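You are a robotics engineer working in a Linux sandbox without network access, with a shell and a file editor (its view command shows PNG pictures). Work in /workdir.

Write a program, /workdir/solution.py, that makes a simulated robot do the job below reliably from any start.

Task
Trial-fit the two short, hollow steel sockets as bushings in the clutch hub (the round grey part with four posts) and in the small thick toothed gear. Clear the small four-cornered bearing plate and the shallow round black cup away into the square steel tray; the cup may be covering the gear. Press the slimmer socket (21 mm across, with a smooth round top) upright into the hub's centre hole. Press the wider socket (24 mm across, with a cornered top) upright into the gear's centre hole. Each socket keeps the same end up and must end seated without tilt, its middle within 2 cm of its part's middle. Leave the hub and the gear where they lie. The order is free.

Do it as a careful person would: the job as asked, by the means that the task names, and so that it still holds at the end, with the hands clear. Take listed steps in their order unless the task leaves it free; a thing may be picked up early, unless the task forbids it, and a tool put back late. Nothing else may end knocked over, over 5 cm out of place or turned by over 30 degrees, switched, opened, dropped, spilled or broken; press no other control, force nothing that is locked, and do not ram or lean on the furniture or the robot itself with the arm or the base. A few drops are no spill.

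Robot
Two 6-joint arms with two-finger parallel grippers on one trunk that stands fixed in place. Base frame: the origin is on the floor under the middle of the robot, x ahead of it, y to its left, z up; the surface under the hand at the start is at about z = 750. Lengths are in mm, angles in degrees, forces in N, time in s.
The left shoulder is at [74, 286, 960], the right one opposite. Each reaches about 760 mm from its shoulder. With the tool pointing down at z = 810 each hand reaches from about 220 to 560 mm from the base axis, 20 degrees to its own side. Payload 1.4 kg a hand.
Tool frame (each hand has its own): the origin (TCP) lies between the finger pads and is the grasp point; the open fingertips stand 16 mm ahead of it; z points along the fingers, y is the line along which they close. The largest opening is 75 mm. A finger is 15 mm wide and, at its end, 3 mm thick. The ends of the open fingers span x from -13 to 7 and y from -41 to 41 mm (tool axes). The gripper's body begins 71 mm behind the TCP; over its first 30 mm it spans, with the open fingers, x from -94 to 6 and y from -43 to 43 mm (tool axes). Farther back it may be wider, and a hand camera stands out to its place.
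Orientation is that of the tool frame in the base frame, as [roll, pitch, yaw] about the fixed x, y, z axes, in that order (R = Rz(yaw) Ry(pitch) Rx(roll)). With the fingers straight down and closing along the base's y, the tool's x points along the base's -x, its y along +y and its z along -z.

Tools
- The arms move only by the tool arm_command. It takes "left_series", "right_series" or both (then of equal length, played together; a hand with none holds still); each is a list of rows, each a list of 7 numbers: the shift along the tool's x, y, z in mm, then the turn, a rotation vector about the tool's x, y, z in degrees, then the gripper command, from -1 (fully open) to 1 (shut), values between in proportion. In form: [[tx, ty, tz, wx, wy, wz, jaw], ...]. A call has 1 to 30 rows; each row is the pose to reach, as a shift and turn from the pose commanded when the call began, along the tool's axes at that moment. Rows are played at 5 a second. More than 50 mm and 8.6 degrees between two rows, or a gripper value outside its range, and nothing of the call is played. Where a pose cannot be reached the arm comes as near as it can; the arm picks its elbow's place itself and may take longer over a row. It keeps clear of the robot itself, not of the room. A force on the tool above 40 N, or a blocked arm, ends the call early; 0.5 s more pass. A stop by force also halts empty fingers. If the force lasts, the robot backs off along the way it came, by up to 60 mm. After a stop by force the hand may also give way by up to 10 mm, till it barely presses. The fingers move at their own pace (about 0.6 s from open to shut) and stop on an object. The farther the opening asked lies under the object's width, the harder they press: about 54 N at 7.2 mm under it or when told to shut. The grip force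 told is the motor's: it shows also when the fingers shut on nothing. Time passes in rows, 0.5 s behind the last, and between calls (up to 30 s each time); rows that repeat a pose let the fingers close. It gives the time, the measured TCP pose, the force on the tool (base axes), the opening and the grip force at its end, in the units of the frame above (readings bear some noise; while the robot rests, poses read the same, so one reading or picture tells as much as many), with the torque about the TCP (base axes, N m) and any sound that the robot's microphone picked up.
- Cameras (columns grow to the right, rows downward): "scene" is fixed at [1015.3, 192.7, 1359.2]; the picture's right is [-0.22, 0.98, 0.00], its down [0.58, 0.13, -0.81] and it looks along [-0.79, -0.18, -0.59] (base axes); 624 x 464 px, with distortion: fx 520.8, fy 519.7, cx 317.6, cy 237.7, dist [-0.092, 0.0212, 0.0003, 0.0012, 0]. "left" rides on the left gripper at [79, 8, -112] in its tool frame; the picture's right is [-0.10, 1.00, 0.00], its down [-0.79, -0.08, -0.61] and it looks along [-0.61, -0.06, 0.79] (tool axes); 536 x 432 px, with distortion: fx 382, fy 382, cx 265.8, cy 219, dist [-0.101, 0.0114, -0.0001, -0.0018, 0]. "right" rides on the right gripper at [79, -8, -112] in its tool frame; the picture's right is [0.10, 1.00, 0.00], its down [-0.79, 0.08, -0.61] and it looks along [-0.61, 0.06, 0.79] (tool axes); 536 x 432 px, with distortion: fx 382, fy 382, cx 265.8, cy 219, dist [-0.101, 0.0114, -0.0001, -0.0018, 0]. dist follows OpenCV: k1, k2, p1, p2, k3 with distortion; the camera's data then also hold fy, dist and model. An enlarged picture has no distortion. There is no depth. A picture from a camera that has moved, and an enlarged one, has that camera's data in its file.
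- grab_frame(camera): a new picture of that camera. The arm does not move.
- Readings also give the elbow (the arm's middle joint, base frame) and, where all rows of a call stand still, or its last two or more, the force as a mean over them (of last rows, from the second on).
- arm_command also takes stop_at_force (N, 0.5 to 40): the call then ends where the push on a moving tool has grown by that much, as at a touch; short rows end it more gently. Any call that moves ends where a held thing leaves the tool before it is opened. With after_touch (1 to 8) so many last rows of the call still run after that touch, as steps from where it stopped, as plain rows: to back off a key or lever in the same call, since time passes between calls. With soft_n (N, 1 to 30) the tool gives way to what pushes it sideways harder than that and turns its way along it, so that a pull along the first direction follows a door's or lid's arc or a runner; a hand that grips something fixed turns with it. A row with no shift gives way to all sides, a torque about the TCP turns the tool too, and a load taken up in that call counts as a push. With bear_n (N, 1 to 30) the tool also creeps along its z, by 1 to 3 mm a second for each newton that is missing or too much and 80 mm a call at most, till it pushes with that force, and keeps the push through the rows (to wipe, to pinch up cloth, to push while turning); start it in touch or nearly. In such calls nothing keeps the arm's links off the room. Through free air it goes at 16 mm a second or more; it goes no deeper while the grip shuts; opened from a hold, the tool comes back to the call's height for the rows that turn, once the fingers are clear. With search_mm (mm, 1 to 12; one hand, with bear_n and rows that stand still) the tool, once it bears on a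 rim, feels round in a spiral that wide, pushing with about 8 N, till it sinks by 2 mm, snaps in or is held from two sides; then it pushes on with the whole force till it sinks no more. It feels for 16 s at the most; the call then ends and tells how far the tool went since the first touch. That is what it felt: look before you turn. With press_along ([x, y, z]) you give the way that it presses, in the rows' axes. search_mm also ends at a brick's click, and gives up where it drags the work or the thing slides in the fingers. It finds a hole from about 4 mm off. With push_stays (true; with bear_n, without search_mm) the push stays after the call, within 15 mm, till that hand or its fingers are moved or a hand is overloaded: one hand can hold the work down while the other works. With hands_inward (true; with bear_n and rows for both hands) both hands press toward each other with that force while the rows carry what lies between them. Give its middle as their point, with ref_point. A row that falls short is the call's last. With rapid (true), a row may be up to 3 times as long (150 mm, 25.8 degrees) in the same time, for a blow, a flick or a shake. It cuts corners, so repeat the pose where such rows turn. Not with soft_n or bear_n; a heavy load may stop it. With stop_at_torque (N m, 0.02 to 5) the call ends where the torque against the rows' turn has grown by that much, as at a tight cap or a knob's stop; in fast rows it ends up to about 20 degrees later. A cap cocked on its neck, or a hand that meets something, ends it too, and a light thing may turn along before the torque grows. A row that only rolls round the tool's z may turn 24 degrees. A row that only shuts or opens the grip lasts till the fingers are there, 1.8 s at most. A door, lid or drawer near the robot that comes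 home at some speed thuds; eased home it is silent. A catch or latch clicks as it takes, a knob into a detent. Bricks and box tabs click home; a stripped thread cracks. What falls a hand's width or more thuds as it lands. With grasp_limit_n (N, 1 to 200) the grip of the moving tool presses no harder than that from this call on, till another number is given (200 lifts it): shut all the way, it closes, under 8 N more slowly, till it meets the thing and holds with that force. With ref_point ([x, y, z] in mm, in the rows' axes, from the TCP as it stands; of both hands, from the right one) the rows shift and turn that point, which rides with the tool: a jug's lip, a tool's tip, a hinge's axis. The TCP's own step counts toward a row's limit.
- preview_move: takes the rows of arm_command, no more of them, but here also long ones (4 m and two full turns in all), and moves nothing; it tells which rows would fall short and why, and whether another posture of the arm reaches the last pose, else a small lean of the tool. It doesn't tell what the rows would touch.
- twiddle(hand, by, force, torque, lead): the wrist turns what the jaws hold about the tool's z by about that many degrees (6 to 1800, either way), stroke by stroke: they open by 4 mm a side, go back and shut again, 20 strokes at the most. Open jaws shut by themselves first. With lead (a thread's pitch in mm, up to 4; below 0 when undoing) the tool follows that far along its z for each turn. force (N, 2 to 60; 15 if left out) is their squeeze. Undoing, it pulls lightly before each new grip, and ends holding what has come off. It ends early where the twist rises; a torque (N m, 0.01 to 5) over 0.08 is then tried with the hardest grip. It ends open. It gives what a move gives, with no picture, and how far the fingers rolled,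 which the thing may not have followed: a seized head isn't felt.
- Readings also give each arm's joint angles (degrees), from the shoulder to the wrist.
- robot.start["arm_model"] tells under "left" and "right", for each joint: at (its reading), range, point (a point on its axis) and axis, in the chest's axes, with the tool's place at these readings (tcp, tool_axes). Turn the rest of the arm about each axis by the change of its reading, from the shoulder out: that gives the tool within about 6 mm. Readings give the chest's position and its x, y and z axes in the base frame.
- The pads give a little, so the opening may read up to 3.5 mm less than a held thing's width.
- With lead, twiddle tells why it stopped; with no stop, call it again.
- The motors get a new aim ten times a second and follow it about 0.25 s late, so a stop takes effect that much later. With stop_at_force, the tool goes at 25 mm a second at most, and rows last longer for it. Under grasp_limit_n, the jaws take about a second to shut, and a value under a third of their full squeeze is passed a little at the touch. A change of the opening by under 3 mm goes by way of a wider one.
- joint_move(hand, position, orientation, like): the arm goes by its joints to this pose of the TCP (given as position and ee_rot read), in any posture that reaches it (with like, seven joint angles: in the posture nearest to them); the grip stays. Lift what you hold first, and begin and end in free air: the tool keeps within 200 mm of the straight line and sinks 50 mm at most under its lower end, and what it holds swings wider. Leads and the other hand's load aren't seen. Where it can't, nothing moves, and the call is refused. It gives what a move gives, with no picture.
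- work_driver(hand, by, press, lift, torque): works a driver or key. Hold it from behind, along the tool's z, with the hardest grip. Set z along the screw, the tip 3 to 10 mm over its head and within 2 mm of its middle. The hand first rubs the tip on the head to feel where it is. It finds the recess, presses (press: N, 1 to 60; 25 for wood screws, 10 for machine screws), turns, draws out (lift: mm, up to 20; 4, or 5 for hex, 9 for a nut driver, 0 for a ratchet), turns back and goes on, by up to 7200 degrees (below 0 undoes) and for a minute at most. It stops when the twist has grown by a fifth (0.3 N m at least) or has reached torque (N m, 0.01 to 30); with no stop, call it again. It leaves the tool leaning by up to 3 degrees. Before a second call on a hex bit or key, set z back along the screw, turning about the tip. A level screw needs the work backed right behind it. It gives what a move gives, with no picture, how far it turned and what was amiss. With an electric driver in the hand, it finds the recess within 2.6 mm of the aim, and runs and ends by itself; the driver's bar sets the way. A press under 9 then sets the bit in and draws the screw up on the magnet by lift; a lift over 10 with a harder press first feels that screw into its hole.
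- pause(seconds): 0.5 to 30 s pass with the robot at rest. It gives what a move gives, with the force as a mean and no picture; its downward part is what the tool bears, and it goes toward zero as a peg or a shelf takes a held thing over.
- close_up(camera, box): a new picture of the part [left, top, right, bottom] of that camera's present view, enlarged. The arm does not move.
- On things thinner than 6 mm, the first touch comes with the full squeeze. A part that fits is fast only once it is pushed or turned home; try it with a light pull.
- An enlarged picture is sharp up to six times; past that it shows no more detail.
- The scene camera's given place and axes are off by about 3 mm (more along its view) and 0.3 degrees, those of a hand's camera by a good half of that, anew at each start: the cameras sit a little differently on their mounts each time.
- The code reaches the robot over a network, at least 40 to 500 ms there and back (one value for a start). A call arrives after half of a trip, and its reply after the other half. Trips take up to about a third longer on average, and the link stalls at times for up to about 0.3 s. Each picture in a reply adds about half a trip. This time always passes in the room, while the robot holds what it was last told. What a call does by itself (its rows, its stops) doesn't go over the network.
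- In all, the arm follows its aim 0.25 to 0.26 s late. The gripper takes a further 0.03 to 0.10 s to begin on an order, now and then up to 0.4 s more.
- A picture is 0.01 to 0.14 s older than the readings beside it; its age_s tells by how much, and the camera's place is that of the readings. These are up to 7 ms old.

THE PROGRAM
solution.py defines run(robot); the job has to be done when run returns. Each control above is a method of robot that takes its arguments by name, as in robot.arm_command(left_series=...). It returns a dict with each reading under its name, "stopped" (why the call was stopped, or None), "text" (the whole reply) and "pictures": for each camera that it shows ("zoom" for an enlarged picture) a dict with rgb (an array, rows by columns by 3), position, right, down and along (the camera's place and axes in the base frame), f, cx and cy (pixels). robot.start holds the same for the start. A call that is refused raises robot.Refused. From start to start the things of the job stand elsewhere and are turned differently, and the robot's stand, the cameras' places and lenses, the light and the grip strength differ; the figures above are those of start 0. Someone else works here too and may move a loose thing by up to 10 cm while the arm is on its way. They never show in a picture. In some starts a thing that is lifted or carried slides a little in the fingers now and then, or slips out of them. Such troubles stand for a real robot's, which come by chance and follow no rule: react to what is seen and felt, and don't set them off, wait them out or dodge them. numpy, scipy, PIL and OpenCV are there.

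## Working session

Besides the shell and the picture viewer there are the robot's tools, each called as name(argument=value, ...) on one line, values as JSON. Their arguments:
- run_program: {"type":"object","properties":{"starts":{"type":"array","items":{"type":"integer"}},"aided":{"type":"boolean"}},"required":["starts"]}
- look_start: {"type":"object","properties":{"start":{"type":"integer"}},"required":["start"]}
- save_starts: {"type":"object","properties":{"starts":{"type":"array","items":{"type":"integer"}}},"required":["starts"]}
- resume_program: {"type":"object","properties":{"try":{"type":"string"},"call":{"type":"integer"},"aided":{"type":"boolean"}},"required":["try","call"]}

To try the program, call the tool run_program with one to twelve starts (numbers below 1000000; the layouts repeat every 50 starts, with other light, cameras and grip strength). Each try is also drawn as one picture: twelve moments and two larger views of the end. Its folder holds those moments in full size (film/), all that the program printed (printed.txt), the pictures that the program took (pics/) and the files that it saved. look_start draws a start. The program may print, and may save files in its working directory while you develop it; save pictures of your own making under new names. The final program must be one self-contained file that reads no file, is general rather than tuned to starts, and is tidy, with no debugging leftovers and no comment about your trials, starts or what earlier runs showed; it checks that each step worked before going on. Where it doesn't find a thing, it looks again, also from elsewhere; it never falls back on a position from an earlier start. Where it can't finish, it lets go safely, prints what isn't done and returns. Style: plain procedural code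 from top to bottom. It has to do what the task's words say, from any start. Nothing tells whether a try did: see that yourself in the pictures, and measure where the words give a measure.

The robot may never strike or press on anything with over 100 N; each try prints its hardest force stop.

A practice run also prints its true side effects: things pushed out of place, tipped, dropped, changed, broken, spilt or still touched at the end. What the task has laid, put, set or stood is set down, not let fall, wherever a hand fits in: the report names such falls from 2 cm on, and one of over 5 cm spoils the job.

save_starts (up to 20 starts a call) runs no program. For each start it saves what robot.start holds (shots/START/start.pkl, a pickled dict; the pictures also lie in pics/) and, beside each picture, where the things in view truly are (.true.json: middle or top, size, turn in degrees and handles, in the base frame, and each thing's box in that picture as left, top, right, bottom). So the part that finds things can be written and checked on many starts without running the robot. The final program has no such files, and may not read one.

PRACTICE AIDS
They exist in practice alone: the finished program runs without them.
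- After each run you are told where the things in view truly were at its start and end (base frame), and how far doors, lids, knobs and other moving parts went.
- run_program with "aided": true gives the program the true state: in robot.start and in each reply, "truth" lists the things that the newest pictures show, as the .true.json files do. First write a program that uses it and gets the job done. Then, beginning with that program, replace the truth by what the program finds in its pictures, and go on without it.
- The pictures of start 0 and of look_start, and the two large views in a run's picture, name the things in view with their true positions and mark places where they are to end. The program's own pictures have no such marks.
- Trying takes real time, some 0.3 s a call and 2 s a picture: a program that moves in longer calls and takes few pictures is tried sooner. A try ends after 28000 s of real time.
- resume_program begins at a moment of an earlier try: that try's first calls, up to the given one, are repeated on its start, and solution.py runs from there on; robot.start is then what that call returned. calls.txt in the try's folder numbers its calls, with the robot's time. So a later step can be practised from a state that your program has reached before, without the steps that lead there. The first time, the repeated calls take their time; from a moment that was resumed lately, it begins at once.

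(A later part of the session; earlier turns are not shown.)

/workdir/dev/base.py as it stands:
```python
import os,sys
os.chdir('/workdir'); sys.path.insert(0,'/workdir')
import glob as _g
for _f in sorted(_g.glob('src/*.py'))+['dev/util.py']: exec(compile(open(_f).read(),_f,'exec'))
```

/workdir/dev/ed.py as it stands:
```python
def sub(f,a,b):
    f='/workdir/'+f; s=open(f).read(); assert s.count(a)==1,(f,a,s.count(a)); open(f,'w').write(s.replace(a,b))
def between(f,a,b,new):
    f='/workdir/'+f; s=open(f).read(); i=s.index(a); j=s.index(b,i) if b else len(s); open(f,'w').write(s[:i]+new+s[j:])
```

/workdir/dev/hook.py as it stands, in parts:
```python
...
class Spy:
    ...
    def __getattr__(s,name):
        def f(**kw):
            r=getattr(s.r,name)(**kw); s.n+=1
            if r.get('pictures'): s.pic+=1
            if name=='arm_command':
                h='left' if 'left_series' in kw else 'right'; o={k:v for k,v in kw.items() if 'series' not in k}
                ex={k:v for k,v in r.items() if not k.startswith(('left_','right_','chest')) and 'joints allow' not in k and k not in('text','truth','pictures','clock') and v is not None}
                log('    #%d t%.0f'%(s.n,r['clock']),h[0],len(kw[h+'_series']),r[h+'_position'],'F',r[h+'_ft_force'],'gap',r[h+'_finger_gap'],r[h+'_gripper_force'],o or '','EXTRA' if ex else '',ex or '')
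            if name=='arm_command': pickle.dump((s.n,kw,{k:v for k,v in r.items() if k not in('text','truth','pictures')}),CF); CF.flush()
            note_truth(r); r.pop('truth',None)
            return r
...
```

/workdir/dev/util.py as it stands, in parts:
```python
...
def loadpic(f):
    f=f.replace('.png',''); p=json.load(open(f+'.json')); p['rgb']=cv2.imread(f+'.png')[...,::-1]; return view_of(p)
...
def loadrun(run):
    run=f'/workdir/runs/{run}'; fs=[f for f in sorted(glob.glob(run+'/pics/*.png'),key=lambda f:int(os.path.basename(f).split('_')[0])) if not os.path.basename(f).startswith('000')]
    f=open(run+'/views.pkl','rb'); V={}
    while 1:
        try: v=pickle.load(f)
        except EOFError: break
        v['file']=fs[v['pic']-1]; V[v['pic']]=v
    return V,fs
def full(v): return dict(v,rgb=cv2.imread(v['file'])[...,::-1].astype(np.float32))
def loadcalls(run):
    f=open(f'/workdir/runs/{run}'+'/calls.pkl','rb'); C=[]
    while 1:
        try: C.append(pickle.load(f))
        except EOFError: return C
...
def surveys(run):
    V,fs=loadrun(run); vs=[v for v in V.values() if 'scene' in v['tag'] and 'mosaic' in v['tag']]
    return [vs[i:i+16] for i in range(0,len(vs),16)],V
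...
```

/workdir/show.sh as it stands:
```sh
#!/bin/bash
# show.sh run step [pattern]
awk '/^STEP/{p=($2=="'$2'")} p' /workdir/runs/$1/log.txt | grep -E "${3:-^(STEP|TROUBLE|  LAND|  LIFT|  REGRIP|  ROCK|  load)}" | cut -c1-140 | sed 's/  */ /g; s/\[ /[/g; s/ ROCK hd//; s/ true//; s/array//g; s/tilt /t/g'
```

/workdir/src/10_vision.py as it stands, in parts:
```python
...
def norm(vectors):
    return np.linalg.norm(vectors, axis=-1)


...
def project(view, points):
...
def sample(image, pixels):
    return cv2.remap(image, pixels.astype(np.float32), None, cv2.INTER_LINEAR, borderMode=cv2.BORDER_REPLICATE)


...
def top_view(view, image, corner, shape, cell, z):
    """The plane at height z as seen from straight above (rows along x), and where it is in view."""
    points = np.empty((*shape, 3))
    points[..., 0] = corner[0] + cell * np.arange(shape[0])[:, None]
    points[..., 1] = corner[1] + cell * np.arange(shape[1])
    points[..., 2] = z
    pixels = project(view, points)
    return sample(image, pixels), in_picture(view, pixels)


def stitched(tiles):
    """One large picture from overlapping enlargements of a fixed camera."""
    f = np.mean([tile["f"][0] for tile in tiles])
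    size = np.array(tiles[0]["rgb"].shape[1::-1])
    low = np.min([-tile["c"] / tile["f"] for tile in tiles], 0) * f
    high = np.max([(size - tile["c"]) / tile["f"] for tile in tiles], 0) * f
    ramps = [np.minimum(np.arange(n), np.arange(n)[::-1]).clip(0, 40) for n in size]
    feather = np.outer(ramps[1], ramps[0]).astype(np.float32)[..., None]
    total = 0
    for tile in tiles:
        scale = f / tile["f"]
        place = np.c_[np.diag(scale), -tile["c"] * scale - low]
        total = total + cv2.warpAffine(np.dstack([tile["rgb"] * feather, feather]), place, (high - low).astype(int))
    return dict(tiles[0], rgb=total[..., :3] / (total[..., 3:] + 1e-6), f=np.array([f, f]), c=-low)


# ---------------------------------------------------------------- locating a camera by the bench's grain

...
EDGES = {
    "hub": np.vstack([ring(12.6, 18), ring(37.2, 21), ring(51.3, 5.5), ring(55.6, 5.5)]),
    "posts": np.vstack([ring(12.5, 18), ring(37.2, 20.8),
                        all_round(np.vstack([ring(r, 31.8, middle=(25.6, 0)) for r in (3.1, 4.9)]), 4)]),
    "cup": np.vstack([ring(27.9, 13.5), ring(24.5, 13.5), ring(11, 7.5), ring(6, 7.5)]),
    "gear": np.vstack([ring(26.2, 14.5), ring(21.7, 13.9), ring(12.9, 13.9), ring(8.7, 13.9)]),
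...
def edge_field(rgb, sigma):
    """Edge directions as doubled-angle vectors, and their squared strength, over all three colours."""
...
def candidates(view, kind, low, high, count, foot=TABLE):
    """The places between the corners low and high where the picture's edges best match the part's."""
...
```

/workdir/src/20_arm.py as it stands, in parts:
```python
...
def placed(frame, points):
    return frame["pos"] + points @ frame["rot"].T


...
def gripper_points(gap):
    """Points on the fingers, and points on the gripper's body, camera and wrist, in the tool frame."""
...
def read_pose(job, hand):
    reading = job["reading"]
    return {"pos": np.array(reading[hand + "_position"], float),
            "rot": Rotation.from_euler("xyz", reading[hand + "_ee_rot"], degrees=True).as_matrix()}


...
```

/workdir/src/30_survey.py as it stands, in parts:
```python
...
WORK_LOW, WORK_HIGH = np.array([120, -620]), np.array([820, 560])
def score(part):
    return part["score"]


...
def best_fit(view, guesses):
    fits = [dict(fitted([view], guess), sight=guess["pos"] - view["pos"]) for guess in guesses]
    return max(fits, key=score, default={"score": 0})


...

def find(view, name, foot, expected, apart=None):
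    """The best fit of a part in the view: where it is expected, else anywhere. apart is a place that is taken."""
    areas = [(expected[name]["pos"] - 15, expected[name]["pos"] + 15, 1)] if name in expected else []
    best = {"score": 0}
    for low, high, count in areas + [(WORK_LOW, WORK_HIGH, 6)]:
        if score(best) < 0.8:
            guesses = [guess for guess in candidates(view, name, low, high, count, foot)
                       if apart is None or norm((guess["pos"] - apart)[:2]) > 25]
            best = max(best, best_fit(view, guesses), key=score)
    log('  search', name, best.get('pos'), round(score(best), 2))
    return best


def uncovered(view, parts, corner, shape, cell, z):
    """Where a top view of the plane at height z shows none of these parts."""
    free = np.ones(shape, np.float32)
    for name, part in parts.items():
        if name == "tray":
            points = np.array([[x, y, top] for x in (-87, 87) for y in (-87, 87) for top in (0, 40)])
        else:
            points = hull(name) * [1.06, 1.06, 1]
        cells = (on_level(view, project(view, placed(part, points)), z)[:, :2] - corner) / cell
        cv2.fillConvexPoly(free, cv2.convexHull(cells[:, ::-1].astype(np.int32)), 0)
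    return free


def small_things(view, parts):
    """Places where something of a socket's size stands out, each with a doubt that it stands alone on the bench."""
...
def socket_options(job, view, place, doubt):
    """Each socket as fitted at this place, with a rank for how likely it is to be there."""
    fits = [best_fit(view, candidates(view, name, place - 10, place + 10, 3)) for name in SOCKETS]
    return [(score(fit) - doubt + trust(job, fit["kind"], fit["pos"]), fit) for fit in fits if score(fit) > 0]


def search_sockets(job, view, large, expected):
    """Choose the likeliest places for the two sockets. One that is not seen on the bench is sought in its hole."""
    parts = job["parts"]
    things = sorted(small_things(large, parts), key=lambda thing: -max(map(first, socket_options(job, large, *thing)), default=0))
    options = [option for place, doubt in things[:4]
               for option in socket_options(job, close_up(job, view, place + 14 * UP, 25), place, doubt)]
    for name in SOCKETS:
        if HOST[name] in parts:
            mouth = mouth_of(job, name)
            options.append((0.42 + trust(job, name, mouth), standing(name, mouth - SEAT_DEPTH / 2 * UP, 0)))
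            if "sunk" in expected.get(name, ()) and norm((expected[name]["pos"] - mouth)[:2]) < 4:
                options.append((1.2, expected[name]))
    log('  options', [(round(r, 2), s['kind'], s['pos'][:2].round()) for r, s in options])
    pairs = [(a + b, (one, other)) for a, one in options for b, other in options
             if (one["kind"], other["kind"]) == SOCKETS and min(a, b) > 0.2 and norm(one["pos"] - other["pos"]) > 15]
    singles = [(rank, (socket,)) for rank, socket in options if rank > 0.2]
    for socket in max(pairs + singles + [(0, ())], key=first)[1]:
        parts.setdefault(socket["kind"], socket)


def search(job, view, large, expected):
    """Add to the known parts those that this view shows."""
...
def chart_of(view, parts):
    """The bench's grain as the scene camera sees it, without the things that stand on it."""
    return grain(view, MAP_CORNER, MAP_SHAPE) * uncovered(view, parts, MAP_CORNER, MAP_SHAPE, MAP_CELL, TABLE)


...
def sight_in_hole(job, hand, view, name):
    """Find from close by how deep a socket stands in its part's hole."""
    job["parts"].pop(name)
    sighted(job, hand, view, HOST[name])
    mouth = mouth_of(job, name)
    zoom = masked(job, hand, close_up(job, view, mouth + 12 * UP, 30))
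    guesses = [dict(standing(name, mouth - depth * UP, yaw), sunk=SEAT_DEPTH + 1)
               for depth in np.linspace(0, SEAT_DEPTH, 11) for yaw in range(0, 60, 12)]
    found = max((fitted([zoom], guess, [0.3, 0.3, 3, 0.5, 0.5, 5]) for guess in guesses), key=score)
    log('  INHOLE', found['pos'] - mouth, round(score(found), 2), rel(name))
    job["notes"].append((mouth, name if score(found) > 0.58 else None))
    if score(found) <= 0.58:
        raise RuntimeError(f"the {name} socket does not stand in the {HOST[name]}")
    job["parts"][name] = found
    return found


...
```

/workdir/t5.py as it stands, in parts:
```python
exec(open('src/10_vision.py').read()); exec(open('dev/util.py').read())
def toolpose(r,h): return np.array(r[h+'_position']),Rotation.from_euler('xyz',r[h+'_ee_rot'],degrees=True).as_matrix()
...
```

View /workdir/v/c7.png

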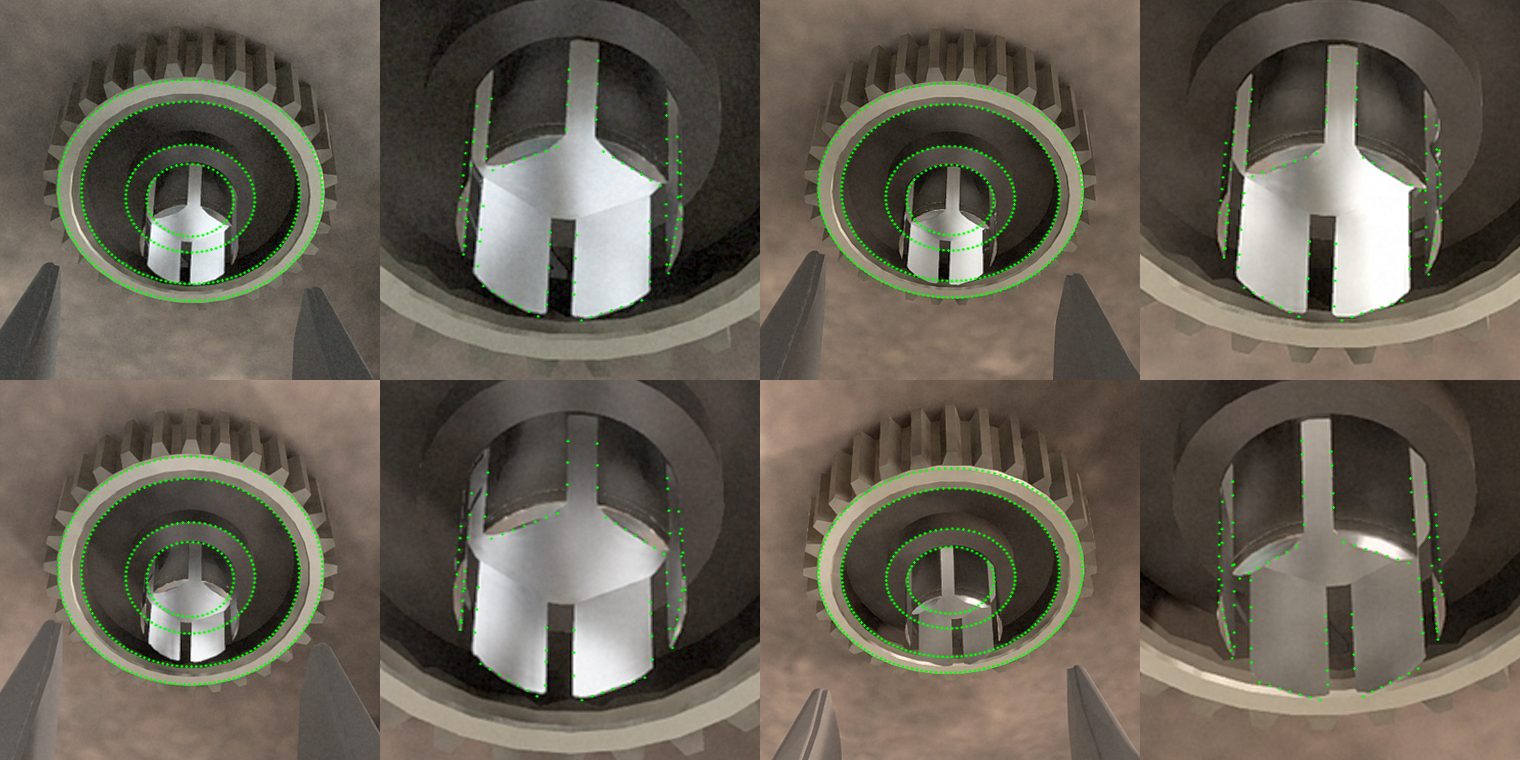

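```bash
cd /workdir && cat > dev/c8.py <<'EOF'
exec(open('/workdir/dev/base.py').read())
import resource
def log(*a): print(*a if a[0]!='  options' else 'o',resource.getrusage(0).ru_maxrss//1024,'MB %.1f'%time.process_time())
S,V=surveys('030_start37'); log('start'); large=stitched([full(v) for v in S[5]]); log('stitched')
job={'parts':{},'notes':[]}
def close_up(job,view,p,r): return large
search(job,dict(large,camera='scene'),large,{}); chart_of(large,job['parts']); log('end')
EOF
python dev/c8.py; cat > /tmp/e8.py <<'EOF'
exec(open('/workdir/dev/ed.py').read())
between('src/10_vision.py','''    points = np.empty((*shape, 3))''','''    return sample(image, pixels), in_picture''','''    xs, ys = (corner[k] + 4 * cell * np.arange(shape[k] // 4 + 2) for k in (0, 1))
    sparse = project(view, np.dstack(np.broadcast_arrays(xs[:, None], ys, z))).astype(np.float32)
    pixels = cv2.warpAffine(sparse, 4 * np.eye(2, 3), (int(shape[1]), int(shape[0])))
''')
between('src/10_vision.py','''    total = 0
    for tile in tiles:''','''# ---------------------------------------------------------------- locating''','''    total = np.zeros((*(high - low).astype(int)[::-1], 4), np.float32)
    for tile in tiles:
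        scale = f / tile["f"]
        corner = -tile["c"] * scale - low
        (left, top), (width, height) = corner.astype(int), (size * scale).astype(int)
        window = total[top:top + height, left:left + width]
        window += cv2.warpAffine(np.dstack([tile["rgb"] * feather, feather]),
                                 np.c_[np.diag(scale), corner - (left, top)], window.shape[1::-1])
    return dict(tiles[0], rgb=total[..., :3] / (total[..., 3:] + 1e-6), f=np.array([f, f]), c=-low)


def cropped(view, point, radius):
    """The part of a large picture that lies round this point."""
    size, half = np.array(view["rgb"].shape[1::-1]), radius * view["f"][0] / norm(point - view["pos"])
    low = np.clip(project(view, point) - half, 0, size - 16).astype(int)
    high = np.clip(project(view, point) + half, low + 16, size).astype(int)
    return dict(view, rgb=view["rgb"][low[1]:high[1], low[0]:high[0]], c=view["c"] - low)


''')
between('src/30_survey.py','def find(','def uncovered(','''def find(large, name, foot, expected, apart=None):
    """The best fit of a part in the view: where it is expected, else anywhere. apart is a place that is taken."""
    areas = [(expected[name]["pos"] - 10, expected[name]["pos"] + 10, 1, 0.1)] if name in expected else []
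    best = {"score": 0}
    for low, high, count, bonus in areas + [(WORK_LOW, WORK_HIGH, 6, 0)]:
        for guess in candidates(large, name, low, high, count, foot) if score(best) < 0.8 else []:
            if apart is None or norm((guess["pos"] - apart)[:2]) > 25:
                fit = best_fit(cropped(large, guess["pos"], 1.3 * norm(EDGES[name][:, :3]).max() + 10), [guess])
                best = max(best, dict(fit, score=score(fit) + bonus), key=score)
    log('  search', name, best.get('pos'), round(score(best), 2))
    return best


''')
sub('src/30_survey.py','''    things = sorted(small_things(large, parts), key=lambda thing: -max(map(first, socket_options(job, large, *thing)), default=0))
    options = [option for place, doubt in things[:4]
''','''    things = [(max(map(first, socket_options(job, cropped(large, place, 55), place, doubt)), default=0), place, doubt)
              for place, doubt in small_things(large, parts)]
    options = [option for _, place, doubt in sorted(things, key=first)[-4:]
''')
sub('src/30_survey.py','[0.3, 0.3, 3, 0.5, 0.5, 5]','[0.1, 0.1, 3, 0, 0, 5]')
EOF
python /tmp/e8.py; python dev/c8.py
```

```text
start 95 MB 0.4
stitched 266 MB 1.2
  search tray [392.06 247.07 750.  ] 0.98 425 MB 2.8
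  search hub [486.28  56.2  750.  ] 0.95 593 MB 3.7
  search cup [428.92 245.39 758.  ] 0.94 593 MB 4.2
  search gear [ 411.53 -153.9   750.  ] 0.64 593 MB 4.7
  search plate [356.19 211.58 750.  ] 0.93 593 MB 8.6
  search stool [618.41 308.77 750.  ] 0.8 593 MB 8.7
o 593 MB 13.7
end 593 MB 14.2
start 95 MB 0.5
stitched 257 MB 0.7
  search tray [392.06 247.07 750.  ] 0.98 257 MB 2.1
  search hub [486.28  56.2  750.  ] 0.95 477 MB 2.9
  search cup [428.92 245.39 758.  ] 0.94 477 MB 3.3
  search gear [ 411.53 -153.9   750.  ] 0.64 477 MB 3.7
  search plate [356.19 211.58 750.  ] 0.93 477 MB 7.6
  search stool [618.41 308.78 750.  ] 0.8 477 MB 7.8
o 477 MB 12.2
end 477 MB 12.4
```

```bash
cd /workdir && ./show.sh 030_start32 slim "^(STEP|TROUBLE|  plan|  sighted|    look|    #)" | sed -n 1,42p
```

```text
STEP slim
 plan slim (np.float64(0.47104534783399576), ('left', np.float64(-29.0), 27))
 #238 t326 l 25 [263.8, 112.8, 1008.0] F [-1.5, 2.2, -1.0] gap 74.8 0.0 
 look pic 154 l 583 tool [256.8 100.1 1007.4] [-42.2 -8.7 -0.9] shift [-7. -12.7 -0.6] [0.1 -5.9 -1.1]
 #240 t328 l 8 [280.0, 119.2, 852.5] F [2.6, -2.7, 0.4] gap 74.8 0.2 
 look pic 155 l 414 tool [273.6 107.5 860.6] [-28.7 -27.3 -1.5] shift [-6.4 -11.7 8.1] [1.3 -5.7 -1.2]
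 plan slim (np.float64(0.5187915843160166), ('left', np.float64(-29.0), 27))
 #242 t332 l 11 [276.0, 124.9, 798.9] F [0.2, 0.2, 1.6] gap 39.7 0.1 
 #243 t333 l 5 [279.5, 122.4, 799.7] F [1.5, 0.5, -1.1] gap 39.7 0.1 
 look pic 156 l 162 tool [274.7 112.4 807.8] [-28.4 -27.4 0.1] shift [-4.8 -10. 8.1] [1.3 -5.6 -1.7]
 #245 t335 l 5 [277.8, 121.3, 801.5] F [1.0, -1.1, -1.7] gap 39.7 0.1 
 look pic 157 l 167 tool [273. 110.7 809.7] [-28.9 -27.4 -0.3] shift [-4.8 -10.6 8.2] [1.3 -5.7 -1.6]
 sighted slim slim [277.1 108.1 750. ] [0.5 -0.4 0. ] 0.8 yaw 24.9
 #248 t337 l 8 [276.1, 118.8, 792.9] F [-0.5, -1.7, 9.3] gap 39.7 0.1 EXTRA {'left hand out of reach, approached as far as the arm can':
 #249 t338 l 7 [276.0, 118.7, 792.9] F [-0.6, -0.9, 10.0] gap 39.7 0.1 EXTRA {'left hand out of reach, approached as far as the arm can'
 #250 t339 l 7 [276.0, 118.7, 792.9] F [-0.7, -1.2, 10.0] gap 39.7 0.2 EXTRA {'left hand out of reach, approached as far as the arm can'
 look pic 159 l 135 tool [270.2 107.3 801.1] [-31.3 -26.9 -1.1] shift [-5.8 -11.4 8.2] [1.3 -5.8 -1.3]
 #252 t340 l 7 [276.0, 118.7, 792.9] F [-0.4, -0.7, 10.4] gap 39.7 0.1 EXTRA {'left hand out of reach, approached as far as the arm can'
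 #253 t341 l 7 [276.0, 118.7, 792.9] F [0.6, -0.2, 10.8] gap 39.7 0.1 EXTRA {'left hand out of reach, approached as far as the arm can':
 #254 t342 l 7 [276.0, 118.7, 792.9] F [0.4, -0.8, 11.0] gap 39.7 0.1 EXTRA {'left hand out of reach, approached as far as the arm can':
 look pic 160 l 138 tool [270.2 107.3 801.1] [-31.3 -26.9 -1.1] shift [-5.8 -11.4 8.2] [1.3 -5.8 -1.3]
 #256 t343 l 7 [276.0, 118.7, 792.9] F [-1.0, -0.5, 9.5] gap 39.7 0.1 EXTRA {'left hand out of reach, approached as far as the arm can':
 #257 t344 l 7 [276.0, 118.7, 792.8] F [-0.2, -0.8, 10.3] gap 39.7 0.0 EXTRA {'left hand out of reach, approached as far as the arm can'
 #258 t344 l 7 [276.0, 118.7, 792.8] F [0.3, -0.4, 10.1] gap 39.7 0.0 EXTRA {'left hand out of reach, approached as far as the arm can':
 look pic 161 l 133 tool [270.2 107.3 801.1] [-31.3 -26.8 -1.1] shift [-5.8 -11.4 8.3] [1.3 -5.7 -1.3]
 #260 t346 l 7 [276.0, 118.7, 792.8] F [-0.4, -1.2, 10.1] gap 39.7 0.1 EXTRA {'left hand out of reach, approached as far as the arm can'
 #261 t346 l 7 [276.0, 118.7, 792.8] F [-0.2, -0.9, 10.1] gap 39.7 0.1 EXTRA {'left hand out of reach, approached as far as the arm can'
 #262 t347 l 7 [276.0, 118.7, 792.8] F [0.1, -1.2, 10.1] gap 39.7 0.0 EXTRA {'left hand out of reach, approached as far as the arm can':
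 look pic 162 l 137 tool [270.2 107.3 801.1] [-31.3 -26.8 -1.1] shift [-5.8 -11.4 8.3] [1.3 -5.7 -1.3]
 #264 t348 l 7 [275.9, 118.7, 792.8] F [-0.9, -0.8, 10.4] gap 39.7 0.1 EXTRA {'left hand out of reach, approached as far as the arm can'
 #265 t349 l 7 [275.9, 118.7, 792.8] F [-0.4, -0.6, 10.2] gap 39.7 0.0 EXTRA {'left hand out of reach, approached as far as the arm can'
 #266 t350 l 7 [275.9, 118.7, 792.8] F [-0.8, -0.9, 9.9] gap 39.7 0.0 EXTRA {'left hand out of reach, approached as far as the arm can':
 look pic 163 l 136 tool [270.2 107.3 801. ] [-31.3 -26.8 -1.1] shift [-5.7 -11.4 8.2] [1.3 -5.7 -1.3]
TROUBLE the fingers did not get round the slim
 #268 t352 l 9 [275.6, 120.7, 825.7] F [-0.1, -0.3, -2.1] gap 39.7 0.1 
 #269 t359 l 30 [216.5, 529.5, 1010.7] F [-0.8, -2.2, -1.6] gap 74.8 0.1 
 #270 t360 l 4 [133.1, 570.7, 1009.2] F [-1.0, -6.1, -2.5] gap 74.8 0.1 
STEP slim
 plan slim (np.float64(0.513334530208095), ('left', np.float64(-29.7), 27))
 #292 t378 l 25 [269.7, 118.7, 1007.5] F [-1.6, 1.3, -1.0] gap 74.8 0.0 
 look pic 185 l 588 tool [263.1 106.3 1007.3] [-40.3 -8.4 -0.1] shift [-6.6 -12.4 -0.2] [0.2 -5.9 -1.2]
 #294 t380 l 8 [281.3, 121.3, 852.9] F [2.7, -3.6, -0.2] gap 74.8 0.1 
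```

```bash
cd /workdir && grep -m1 "#249" runs/030_start32/log.txt; grep -E "^(STEP|TROUBLE|  plan)" runs/030_start32/log.txt | tail -16 | cut -c1-120; grep -h -o "EXTRA.*" runs/02[5-9]_*/log.txt runs/030_*/log.txt | sed 's/[0-9.]\+/N/g' | cut -c1-220 | sort | uniq -c | sort -rn | head; grep -c "out of reach" runs/02[6-9]_*/log.txt runs/030_*/log.txt | grep -v ":0"; python - <<'EOF'
exec(open('/workdir/dev/base.py').read())
C=loadcalls('030_start32')
for n,kw,r in C:
    if n in (245,249): print({k:v for k,v in r.items() if k.startswith('left')})
V,fs=loadrun('030_start32'); cv2.imwrite('v/t.png',cv2.imread(V[160]['file']))
EOF
```

```text
    #249 t338 l 7 [276.0, 118.7, 792.9] F [-0.6, -0.9, 10.0] gap 39.7 0.1  EXTRA {'left hand out of reach, approached as far as the arm can': "row 1 (row 1: the arm would meet the robot's body; short by 5.0 mm and 1.0 degrees)"}
  plan wide (np.float64(0.032155191008851614), ('right', np.float64(35.3), 12))
STEP slim
  plan slim (np.float64(0.47104534783399576), ('left', np.float64(-29.0), 27))
  plan slim (np.float64(0.5187915843160166), ('left', np.float64(-29.0), 27))
TROUBLE the fingers did not get round the slim
STEP slim
  plan slim (np.float64(0.513334530208095), ('left', np.float64(-29.7), 27))
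  plan slim (np.float64(0.5176795718938231), ('left', np.float64(-29.7), 27))
TROUBLE the fingers did not get round the slim
STEP slim
  plan slim (np.float64(0.5112053743116859), ('left', np.float64(-29.9), 27))
  plan slim (np.float64(0.5195440436563843), ('left', np.float64(-29.9), 27))
TROUBLE the fingers did not get round the slim
STEP slim
  plan slim (np.float64(0.48253494973743677), ('right', np.float64(79.6), 30))
  plan slim (np.float64(0.35934985614235343), ('right', np.float64(79.6), 30))
    223 EXTRA {'stops so far': N}
     45 EXTRA {'left hand out of reach, approached as far as the arm can': "row N (row N: the arm would meet the robot's body; short by N mm and N degrees)"}
     15 EXTRA {'right hand out of reach, approached as far as the arm can': "row N (row N: the arm would meet the robot's body; short by N mm and N degrees)"}
      4 EXTRA {'stopped': 'stopped in row N (right hand): the held thing left the tool; the commanded pose is now the measured one', 'stopped in row N (right hand)': 'the held thing left the tool; the commanded pose is now the m
      3 EXTRA {'stopped': 'stopped in row N (left hand): the arm was blocked; the commanded pose is now the measured one', 'stops so far': N, 'stopped in row N (left hand)': 'the arm was blocked; the commanded pose is now the me
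      2 EXTRA {'stopped': 'stopped in row N (right hand): the arm was blocked (hand on something outside); the commanded pose is now the measured one', 'stops so far': N, 'stopped in row N (right hand)': 'the arm was blocked (ha
      2 EXTRA {'stopped': 'stopped in row N (left hand): the held thing left the tool; the commanded pose is now the measured one', 'stopped in row N (left hand)': 'the held thing left the tool; the commanded pose is now the mea
      1 EXTRA {'stopped': 'stopped in row N (right hand): the arm was blocked; the commanded pose is now the measured one', 'stops so far': N, 'stopped in row N (right hand)': 'the arm was blocked; the commanded pose is now the 
      1 EXTRA {'heard': 'thud, thud'}
      1 EXTRA {'heard': 'thud'}
runs/030_start32/log.txt:45
runs/030_start37/log.txt:15
{'left_position': [277.8, 121.3, 801.5], 'left_ee_rot': [178.3, 21.7, 149.4], 'left_ft_force': [1.0, -1.1, -1.7], 'left_wrist_torque': [-0.01, -0.05, 0.05], 'left_finger_gap': 39.7, 'left_gripper_force': 0.1, 'left_joint angles': [41.2, 8.5, 0.0, 140.7, 9.7, 95.6, 9.9], 'left_elbow': [103.9, 261.0, 1221.0], "left joints allow a turn about the tool's z of": [100.0, -110.0]}
{'left_position': [276.0, 118.7, 792.9], 'left_ee_rot': [179.2, 21.1, 147.2], 'left_ft_force': [-0.6, -0.9, 10.0], 'left_wrist_torque': [0.65, 0.93, 0.13], 'left_finger_gap': 39.7, 'left_gripper_force': 0.1, 'left_joint angles': [41.0, 10.4, 0.0, 141.1, 7.8, 93.7, 7.6], 'left_elbow': [111.1, 256.0, 1220.0], 'left hand out of reach, approached as far as the arm can': "row 1 (row 1: the arm would meet the robot's body; short by 5.0 mm and 1.0 degrees)", "left joints allow a turn about the tool's z of": [90.0, 0.0]}
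```

View /workdir/runs/030_start32/film.png

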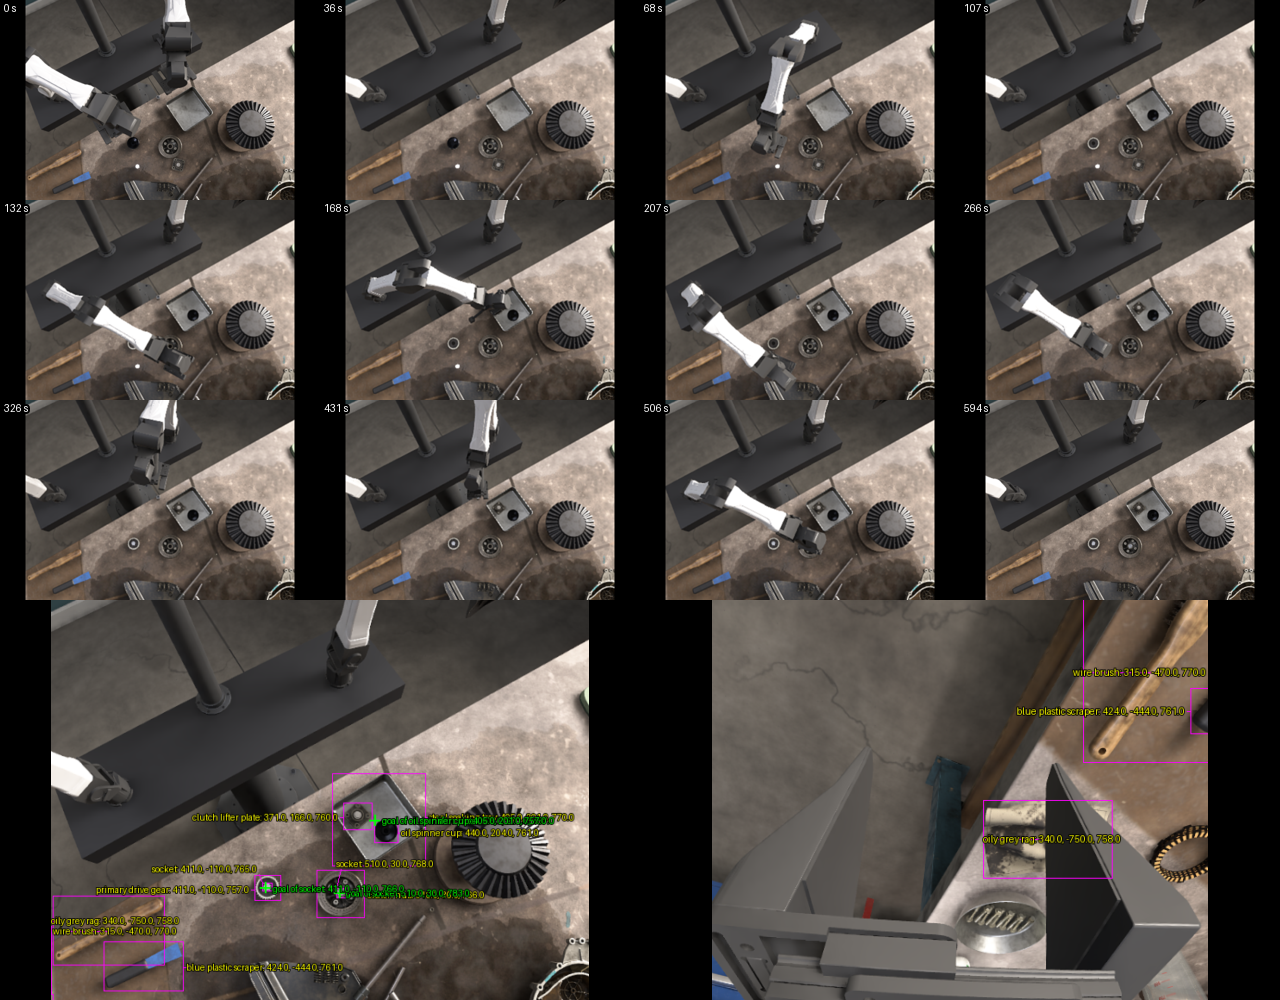

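```bash
cd /workdir && cat > dev/c9.py <<'EOF'
exec(open('/workdir/dev/base.py').read())
views=[]
for r in sorted(glob.glob('runs/030_*'))[:12]:
    f=[f for f in sorted(glob.glob(r+'/pics/*_scene.png')) if '000_' not in f][0]; v=loadpic(f); v['field']=edge_field(v['rgb'],0.9); views.append(v)
xs=np.arange(-120,220,2.); zs=np.arange(760,940,2.); M=np.zeros((len(zs),len(xs)))
ys=np.r_[-220:-80:10,80:220:10]
for v in views:
    P=np.stack(np.broadcast_arrays(xs[None,:,None],ys[None,None,:],zs[:,None,None]),-1)
    p=sample(v['field'][...,2].copy(),project(v,P).reshape(len(zs),-1,2)).reshape(len(zs),len(xs),-1); M+=(p/(p+0.03**2)).mean(2)
for _ in range(4):
    _,b,_,(j,i)=cv2.minMaxLoc(M); print(xs[j],zs[i],b); cv2.circle(M,(j,i),12,0,-1)
ims=[]
for v in views[:6]:
    im=np.ascontiguousarray((255*(v['rgb'][...,::-1]/255)**0.6).astype(np.uint8))
    for z in (805,850):
        cv2.polylines(im,[project(v,np.array([[-60,-400,z],[170,-400,z],[170,400,z],[-60,400,z]])).astype(np.int32)],True,(0,255,0))
    ims.append(cv2.resize(im,None,fx=0.8,fy=0.8))
cv2.imwrite('v/t.png',np.vstack([np.hstack(ims[:3]),np.hstack(ims[3:])]))
for run in ('030_start32','030_start37'):
    for n,kw,r in loadcalls(run):
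        h='left' if 'left_series' in kw else 'right'
        if any('out of reach' in k for k in r) and n%8==0:
            p=read_pose({'reading':r},h); B=placed(p,gripper_points(40)[1]); B=B[B[:,0]<B[:,0].min()+25]; print(n,h,p['pos'],r[h+'_ft_force'],B[np.argsort(B[:,0]+B[:,2])][:2].round().tolist())
EOF
python dev/c9.py
```

```text
166.0 804.0 10.044506072998047
166.0 866.0 9.91520631313324
178.0 888.0 9.432773508131504
-74.0 866.0 9.295725531876087
248 left [276.1 118.8 792.9] [-0.5, -1.7, 9.3] [[147.0, 176.0, 868.0], [156.0, 170.0, 863.0]]
256 left [276.  118.7 792.9] [-1.0, -0.5, 9.5] [[147.0, 176.0, 868.0], [156.0, 170.0, 863.0]]
264 left [275.9 118.7 792.8] [-0.9, -0.8, 10.4] [[147.0, 176.0, 868.0], [156.0, 170.0, 863.0]]
304 left [276.5 121.9 792.6] [0.9, -0.6, 8.8] [[147.0, 177.0, 869.0], [156.0, 171.0, 863.0]]
312 left [276.5 121.8 792.6] [0.5, 0.5, 10.1] [[147.0, 177.0, 869.0], [156.0, 171.0, 863.0]]
352 left [276.6 120.1 793.4] [-1.7, 0.4, 10.0] [[147.0, 177.0, 868.0], [156.0, 171.0, 863.0]]
360 left [276.6 120.1 793.3] [0.2, 0.3, 8.6] [[147.0, 177.0, 868.0], [156.0, 171.0, 862.0]]
368 left [276.6 120.  793.3] [-0.1, 0.1, 9.4] [[147.0, 177.0, 868.0], [156.0, 171.0, 863.0]]
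```

View /workdir/v/t.png

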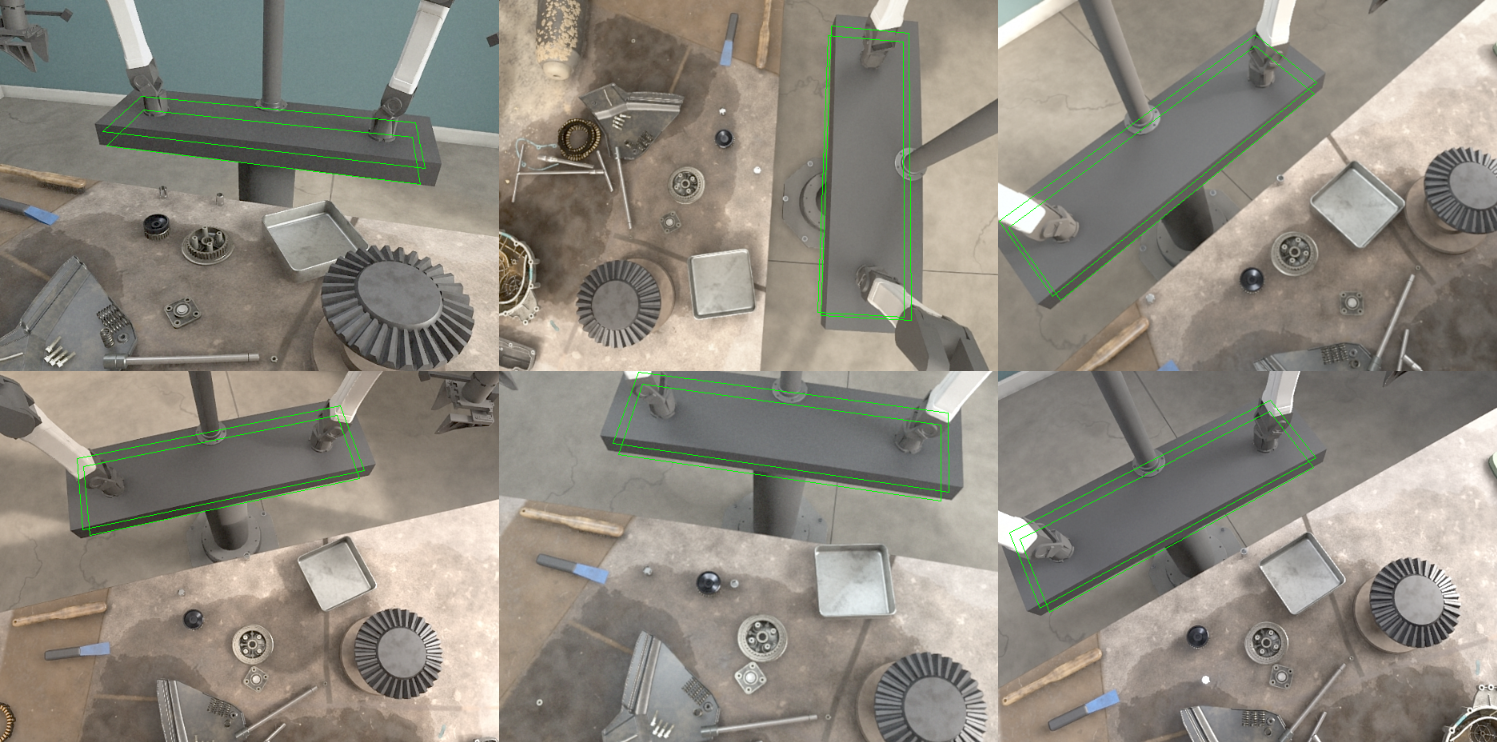

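```bash
cd /workdir && python - <<'EOF'
exec(open('/workdir/dev/base.py').read())
for run in sorted(glob.glob('runs/02[6-9]_*')+glob.glob('runs/030_*')):
    best=(99,); bad=[]
    for n,kw,r in loadcalls(os.path.basename(run)):
        h='left' if 'left_series' in kw else 'right'
        p=read_pose({'reading':r},h); B=placed(p,gripper_points(40)[1]); c=np.maximum(B[:,0]-166,B[:,2]-866).min()
        if any('out of reach' in k for k in r): bad.append((round(c),r[h+'_ft_force'][2]))
        else: best=min(best,(round(c),r[h+'_ft_force']))
    if best[0]<30: print(run,best,bad[:3])
EOF
cat dev/plan_test.py
```

```text
runs/026_start0 (-2, [-0.9, 0.6, 1.9]) []
runs/026_start12 (16, [-2.4, 0.0, 2.6]) []
runs/026_start4 (24, [2.6, 1.2, 0.1]) []
runs/026_start5 (12, [-1.5, 2.1, 0.6]) []
runs/027_start0 (8, [-2.6, 0.5, 12.0]) []
runs/027_start27 (22, [0.3, 0.5, -2.7]) []
runs/027_start31 (14, [-1.9, 2.1, 0.9]) []
runs/028_start17 (26, [-2.3, 0.9, 6.3]) []
runs/028_start22 (11, [-1.1, -1.2, 2.0]) []
runs/028_start24 (18, [2.3, 2.2, -1.1]) []
runs/029_start22 (15, [-0.1, 0.0, 1.6]) []
runs/029_start24 (20, [-1.8, 0.1, 1.9]) []
runs/030_start0 (-5, [-0.4, -0.5, 1.6]) []
runs/030_start22 (10, [1.7, 0.7, 0.3]) []
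runs/030_start32 (-1, [0.2, 0.2, 1.6]) [(-3, 9.3), (-3, 10.0), (-3, 10.0)]
runs/030_start33 (17, [-2.7, 0.4, 1.2]) []
runs/030_start37 (1, [-1.4, -6.8, 0.6]) [(1, 3.1), (1, 3.6), (1, 2.4)]
exec(open('/workdir/dev/base.py').read())
def layout(s):
    T={}
    for c in ['scene','left','right']: T.update(truth(json.load(open(f'shots/{s}/pics/000_{c}.true.json'))['things']))
    job={'parts':{n:dict(kind=n,pos=np.r_[t['centre'][:2],t['foot_top_z'][0]],rot=turn([0,0,t['yaw']+45*(n=='plate')])) for n,t in T.items()}}
    for h in HANDS: job[h]={'shift':np.zeros(3),'twist':np.eye(3)}
    return job
if __name__=='__main__':
  for s in range(40):
    job=layout(s); out='%2d'%s; t=time.time()
    for n in('cup','plate','wide','slim'):
        p=best_plan(job,n)
        if p:
            h,hd,l=p; q=joints_of(h,grip_pose(n,job['parts'][n]['pos'],hd,l)); c2,spot,h2=best_delivery(job,h,n,l); q2=joints_of(h,grip_pose(n,spot,h2,l))
            out+=' | %s %s l%2d a%3d e%3d/%3d c%.1f'%(n,h[0],l,hd-bearing(job['parts'][n]['pos']-BASE[h]),q[2],q2[2],c2); job['parts'][n]['pos']=spot-14*UP*(n in SOCKETS)
        else: out+=' | %s NONE L%.0f R%.0f          '%(n,*[norm((job['parts'][n]['pos']-BASE[h])[:2]) for h in HANDS])
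    print(out,'%.0fs'%(time.time()-t))
```

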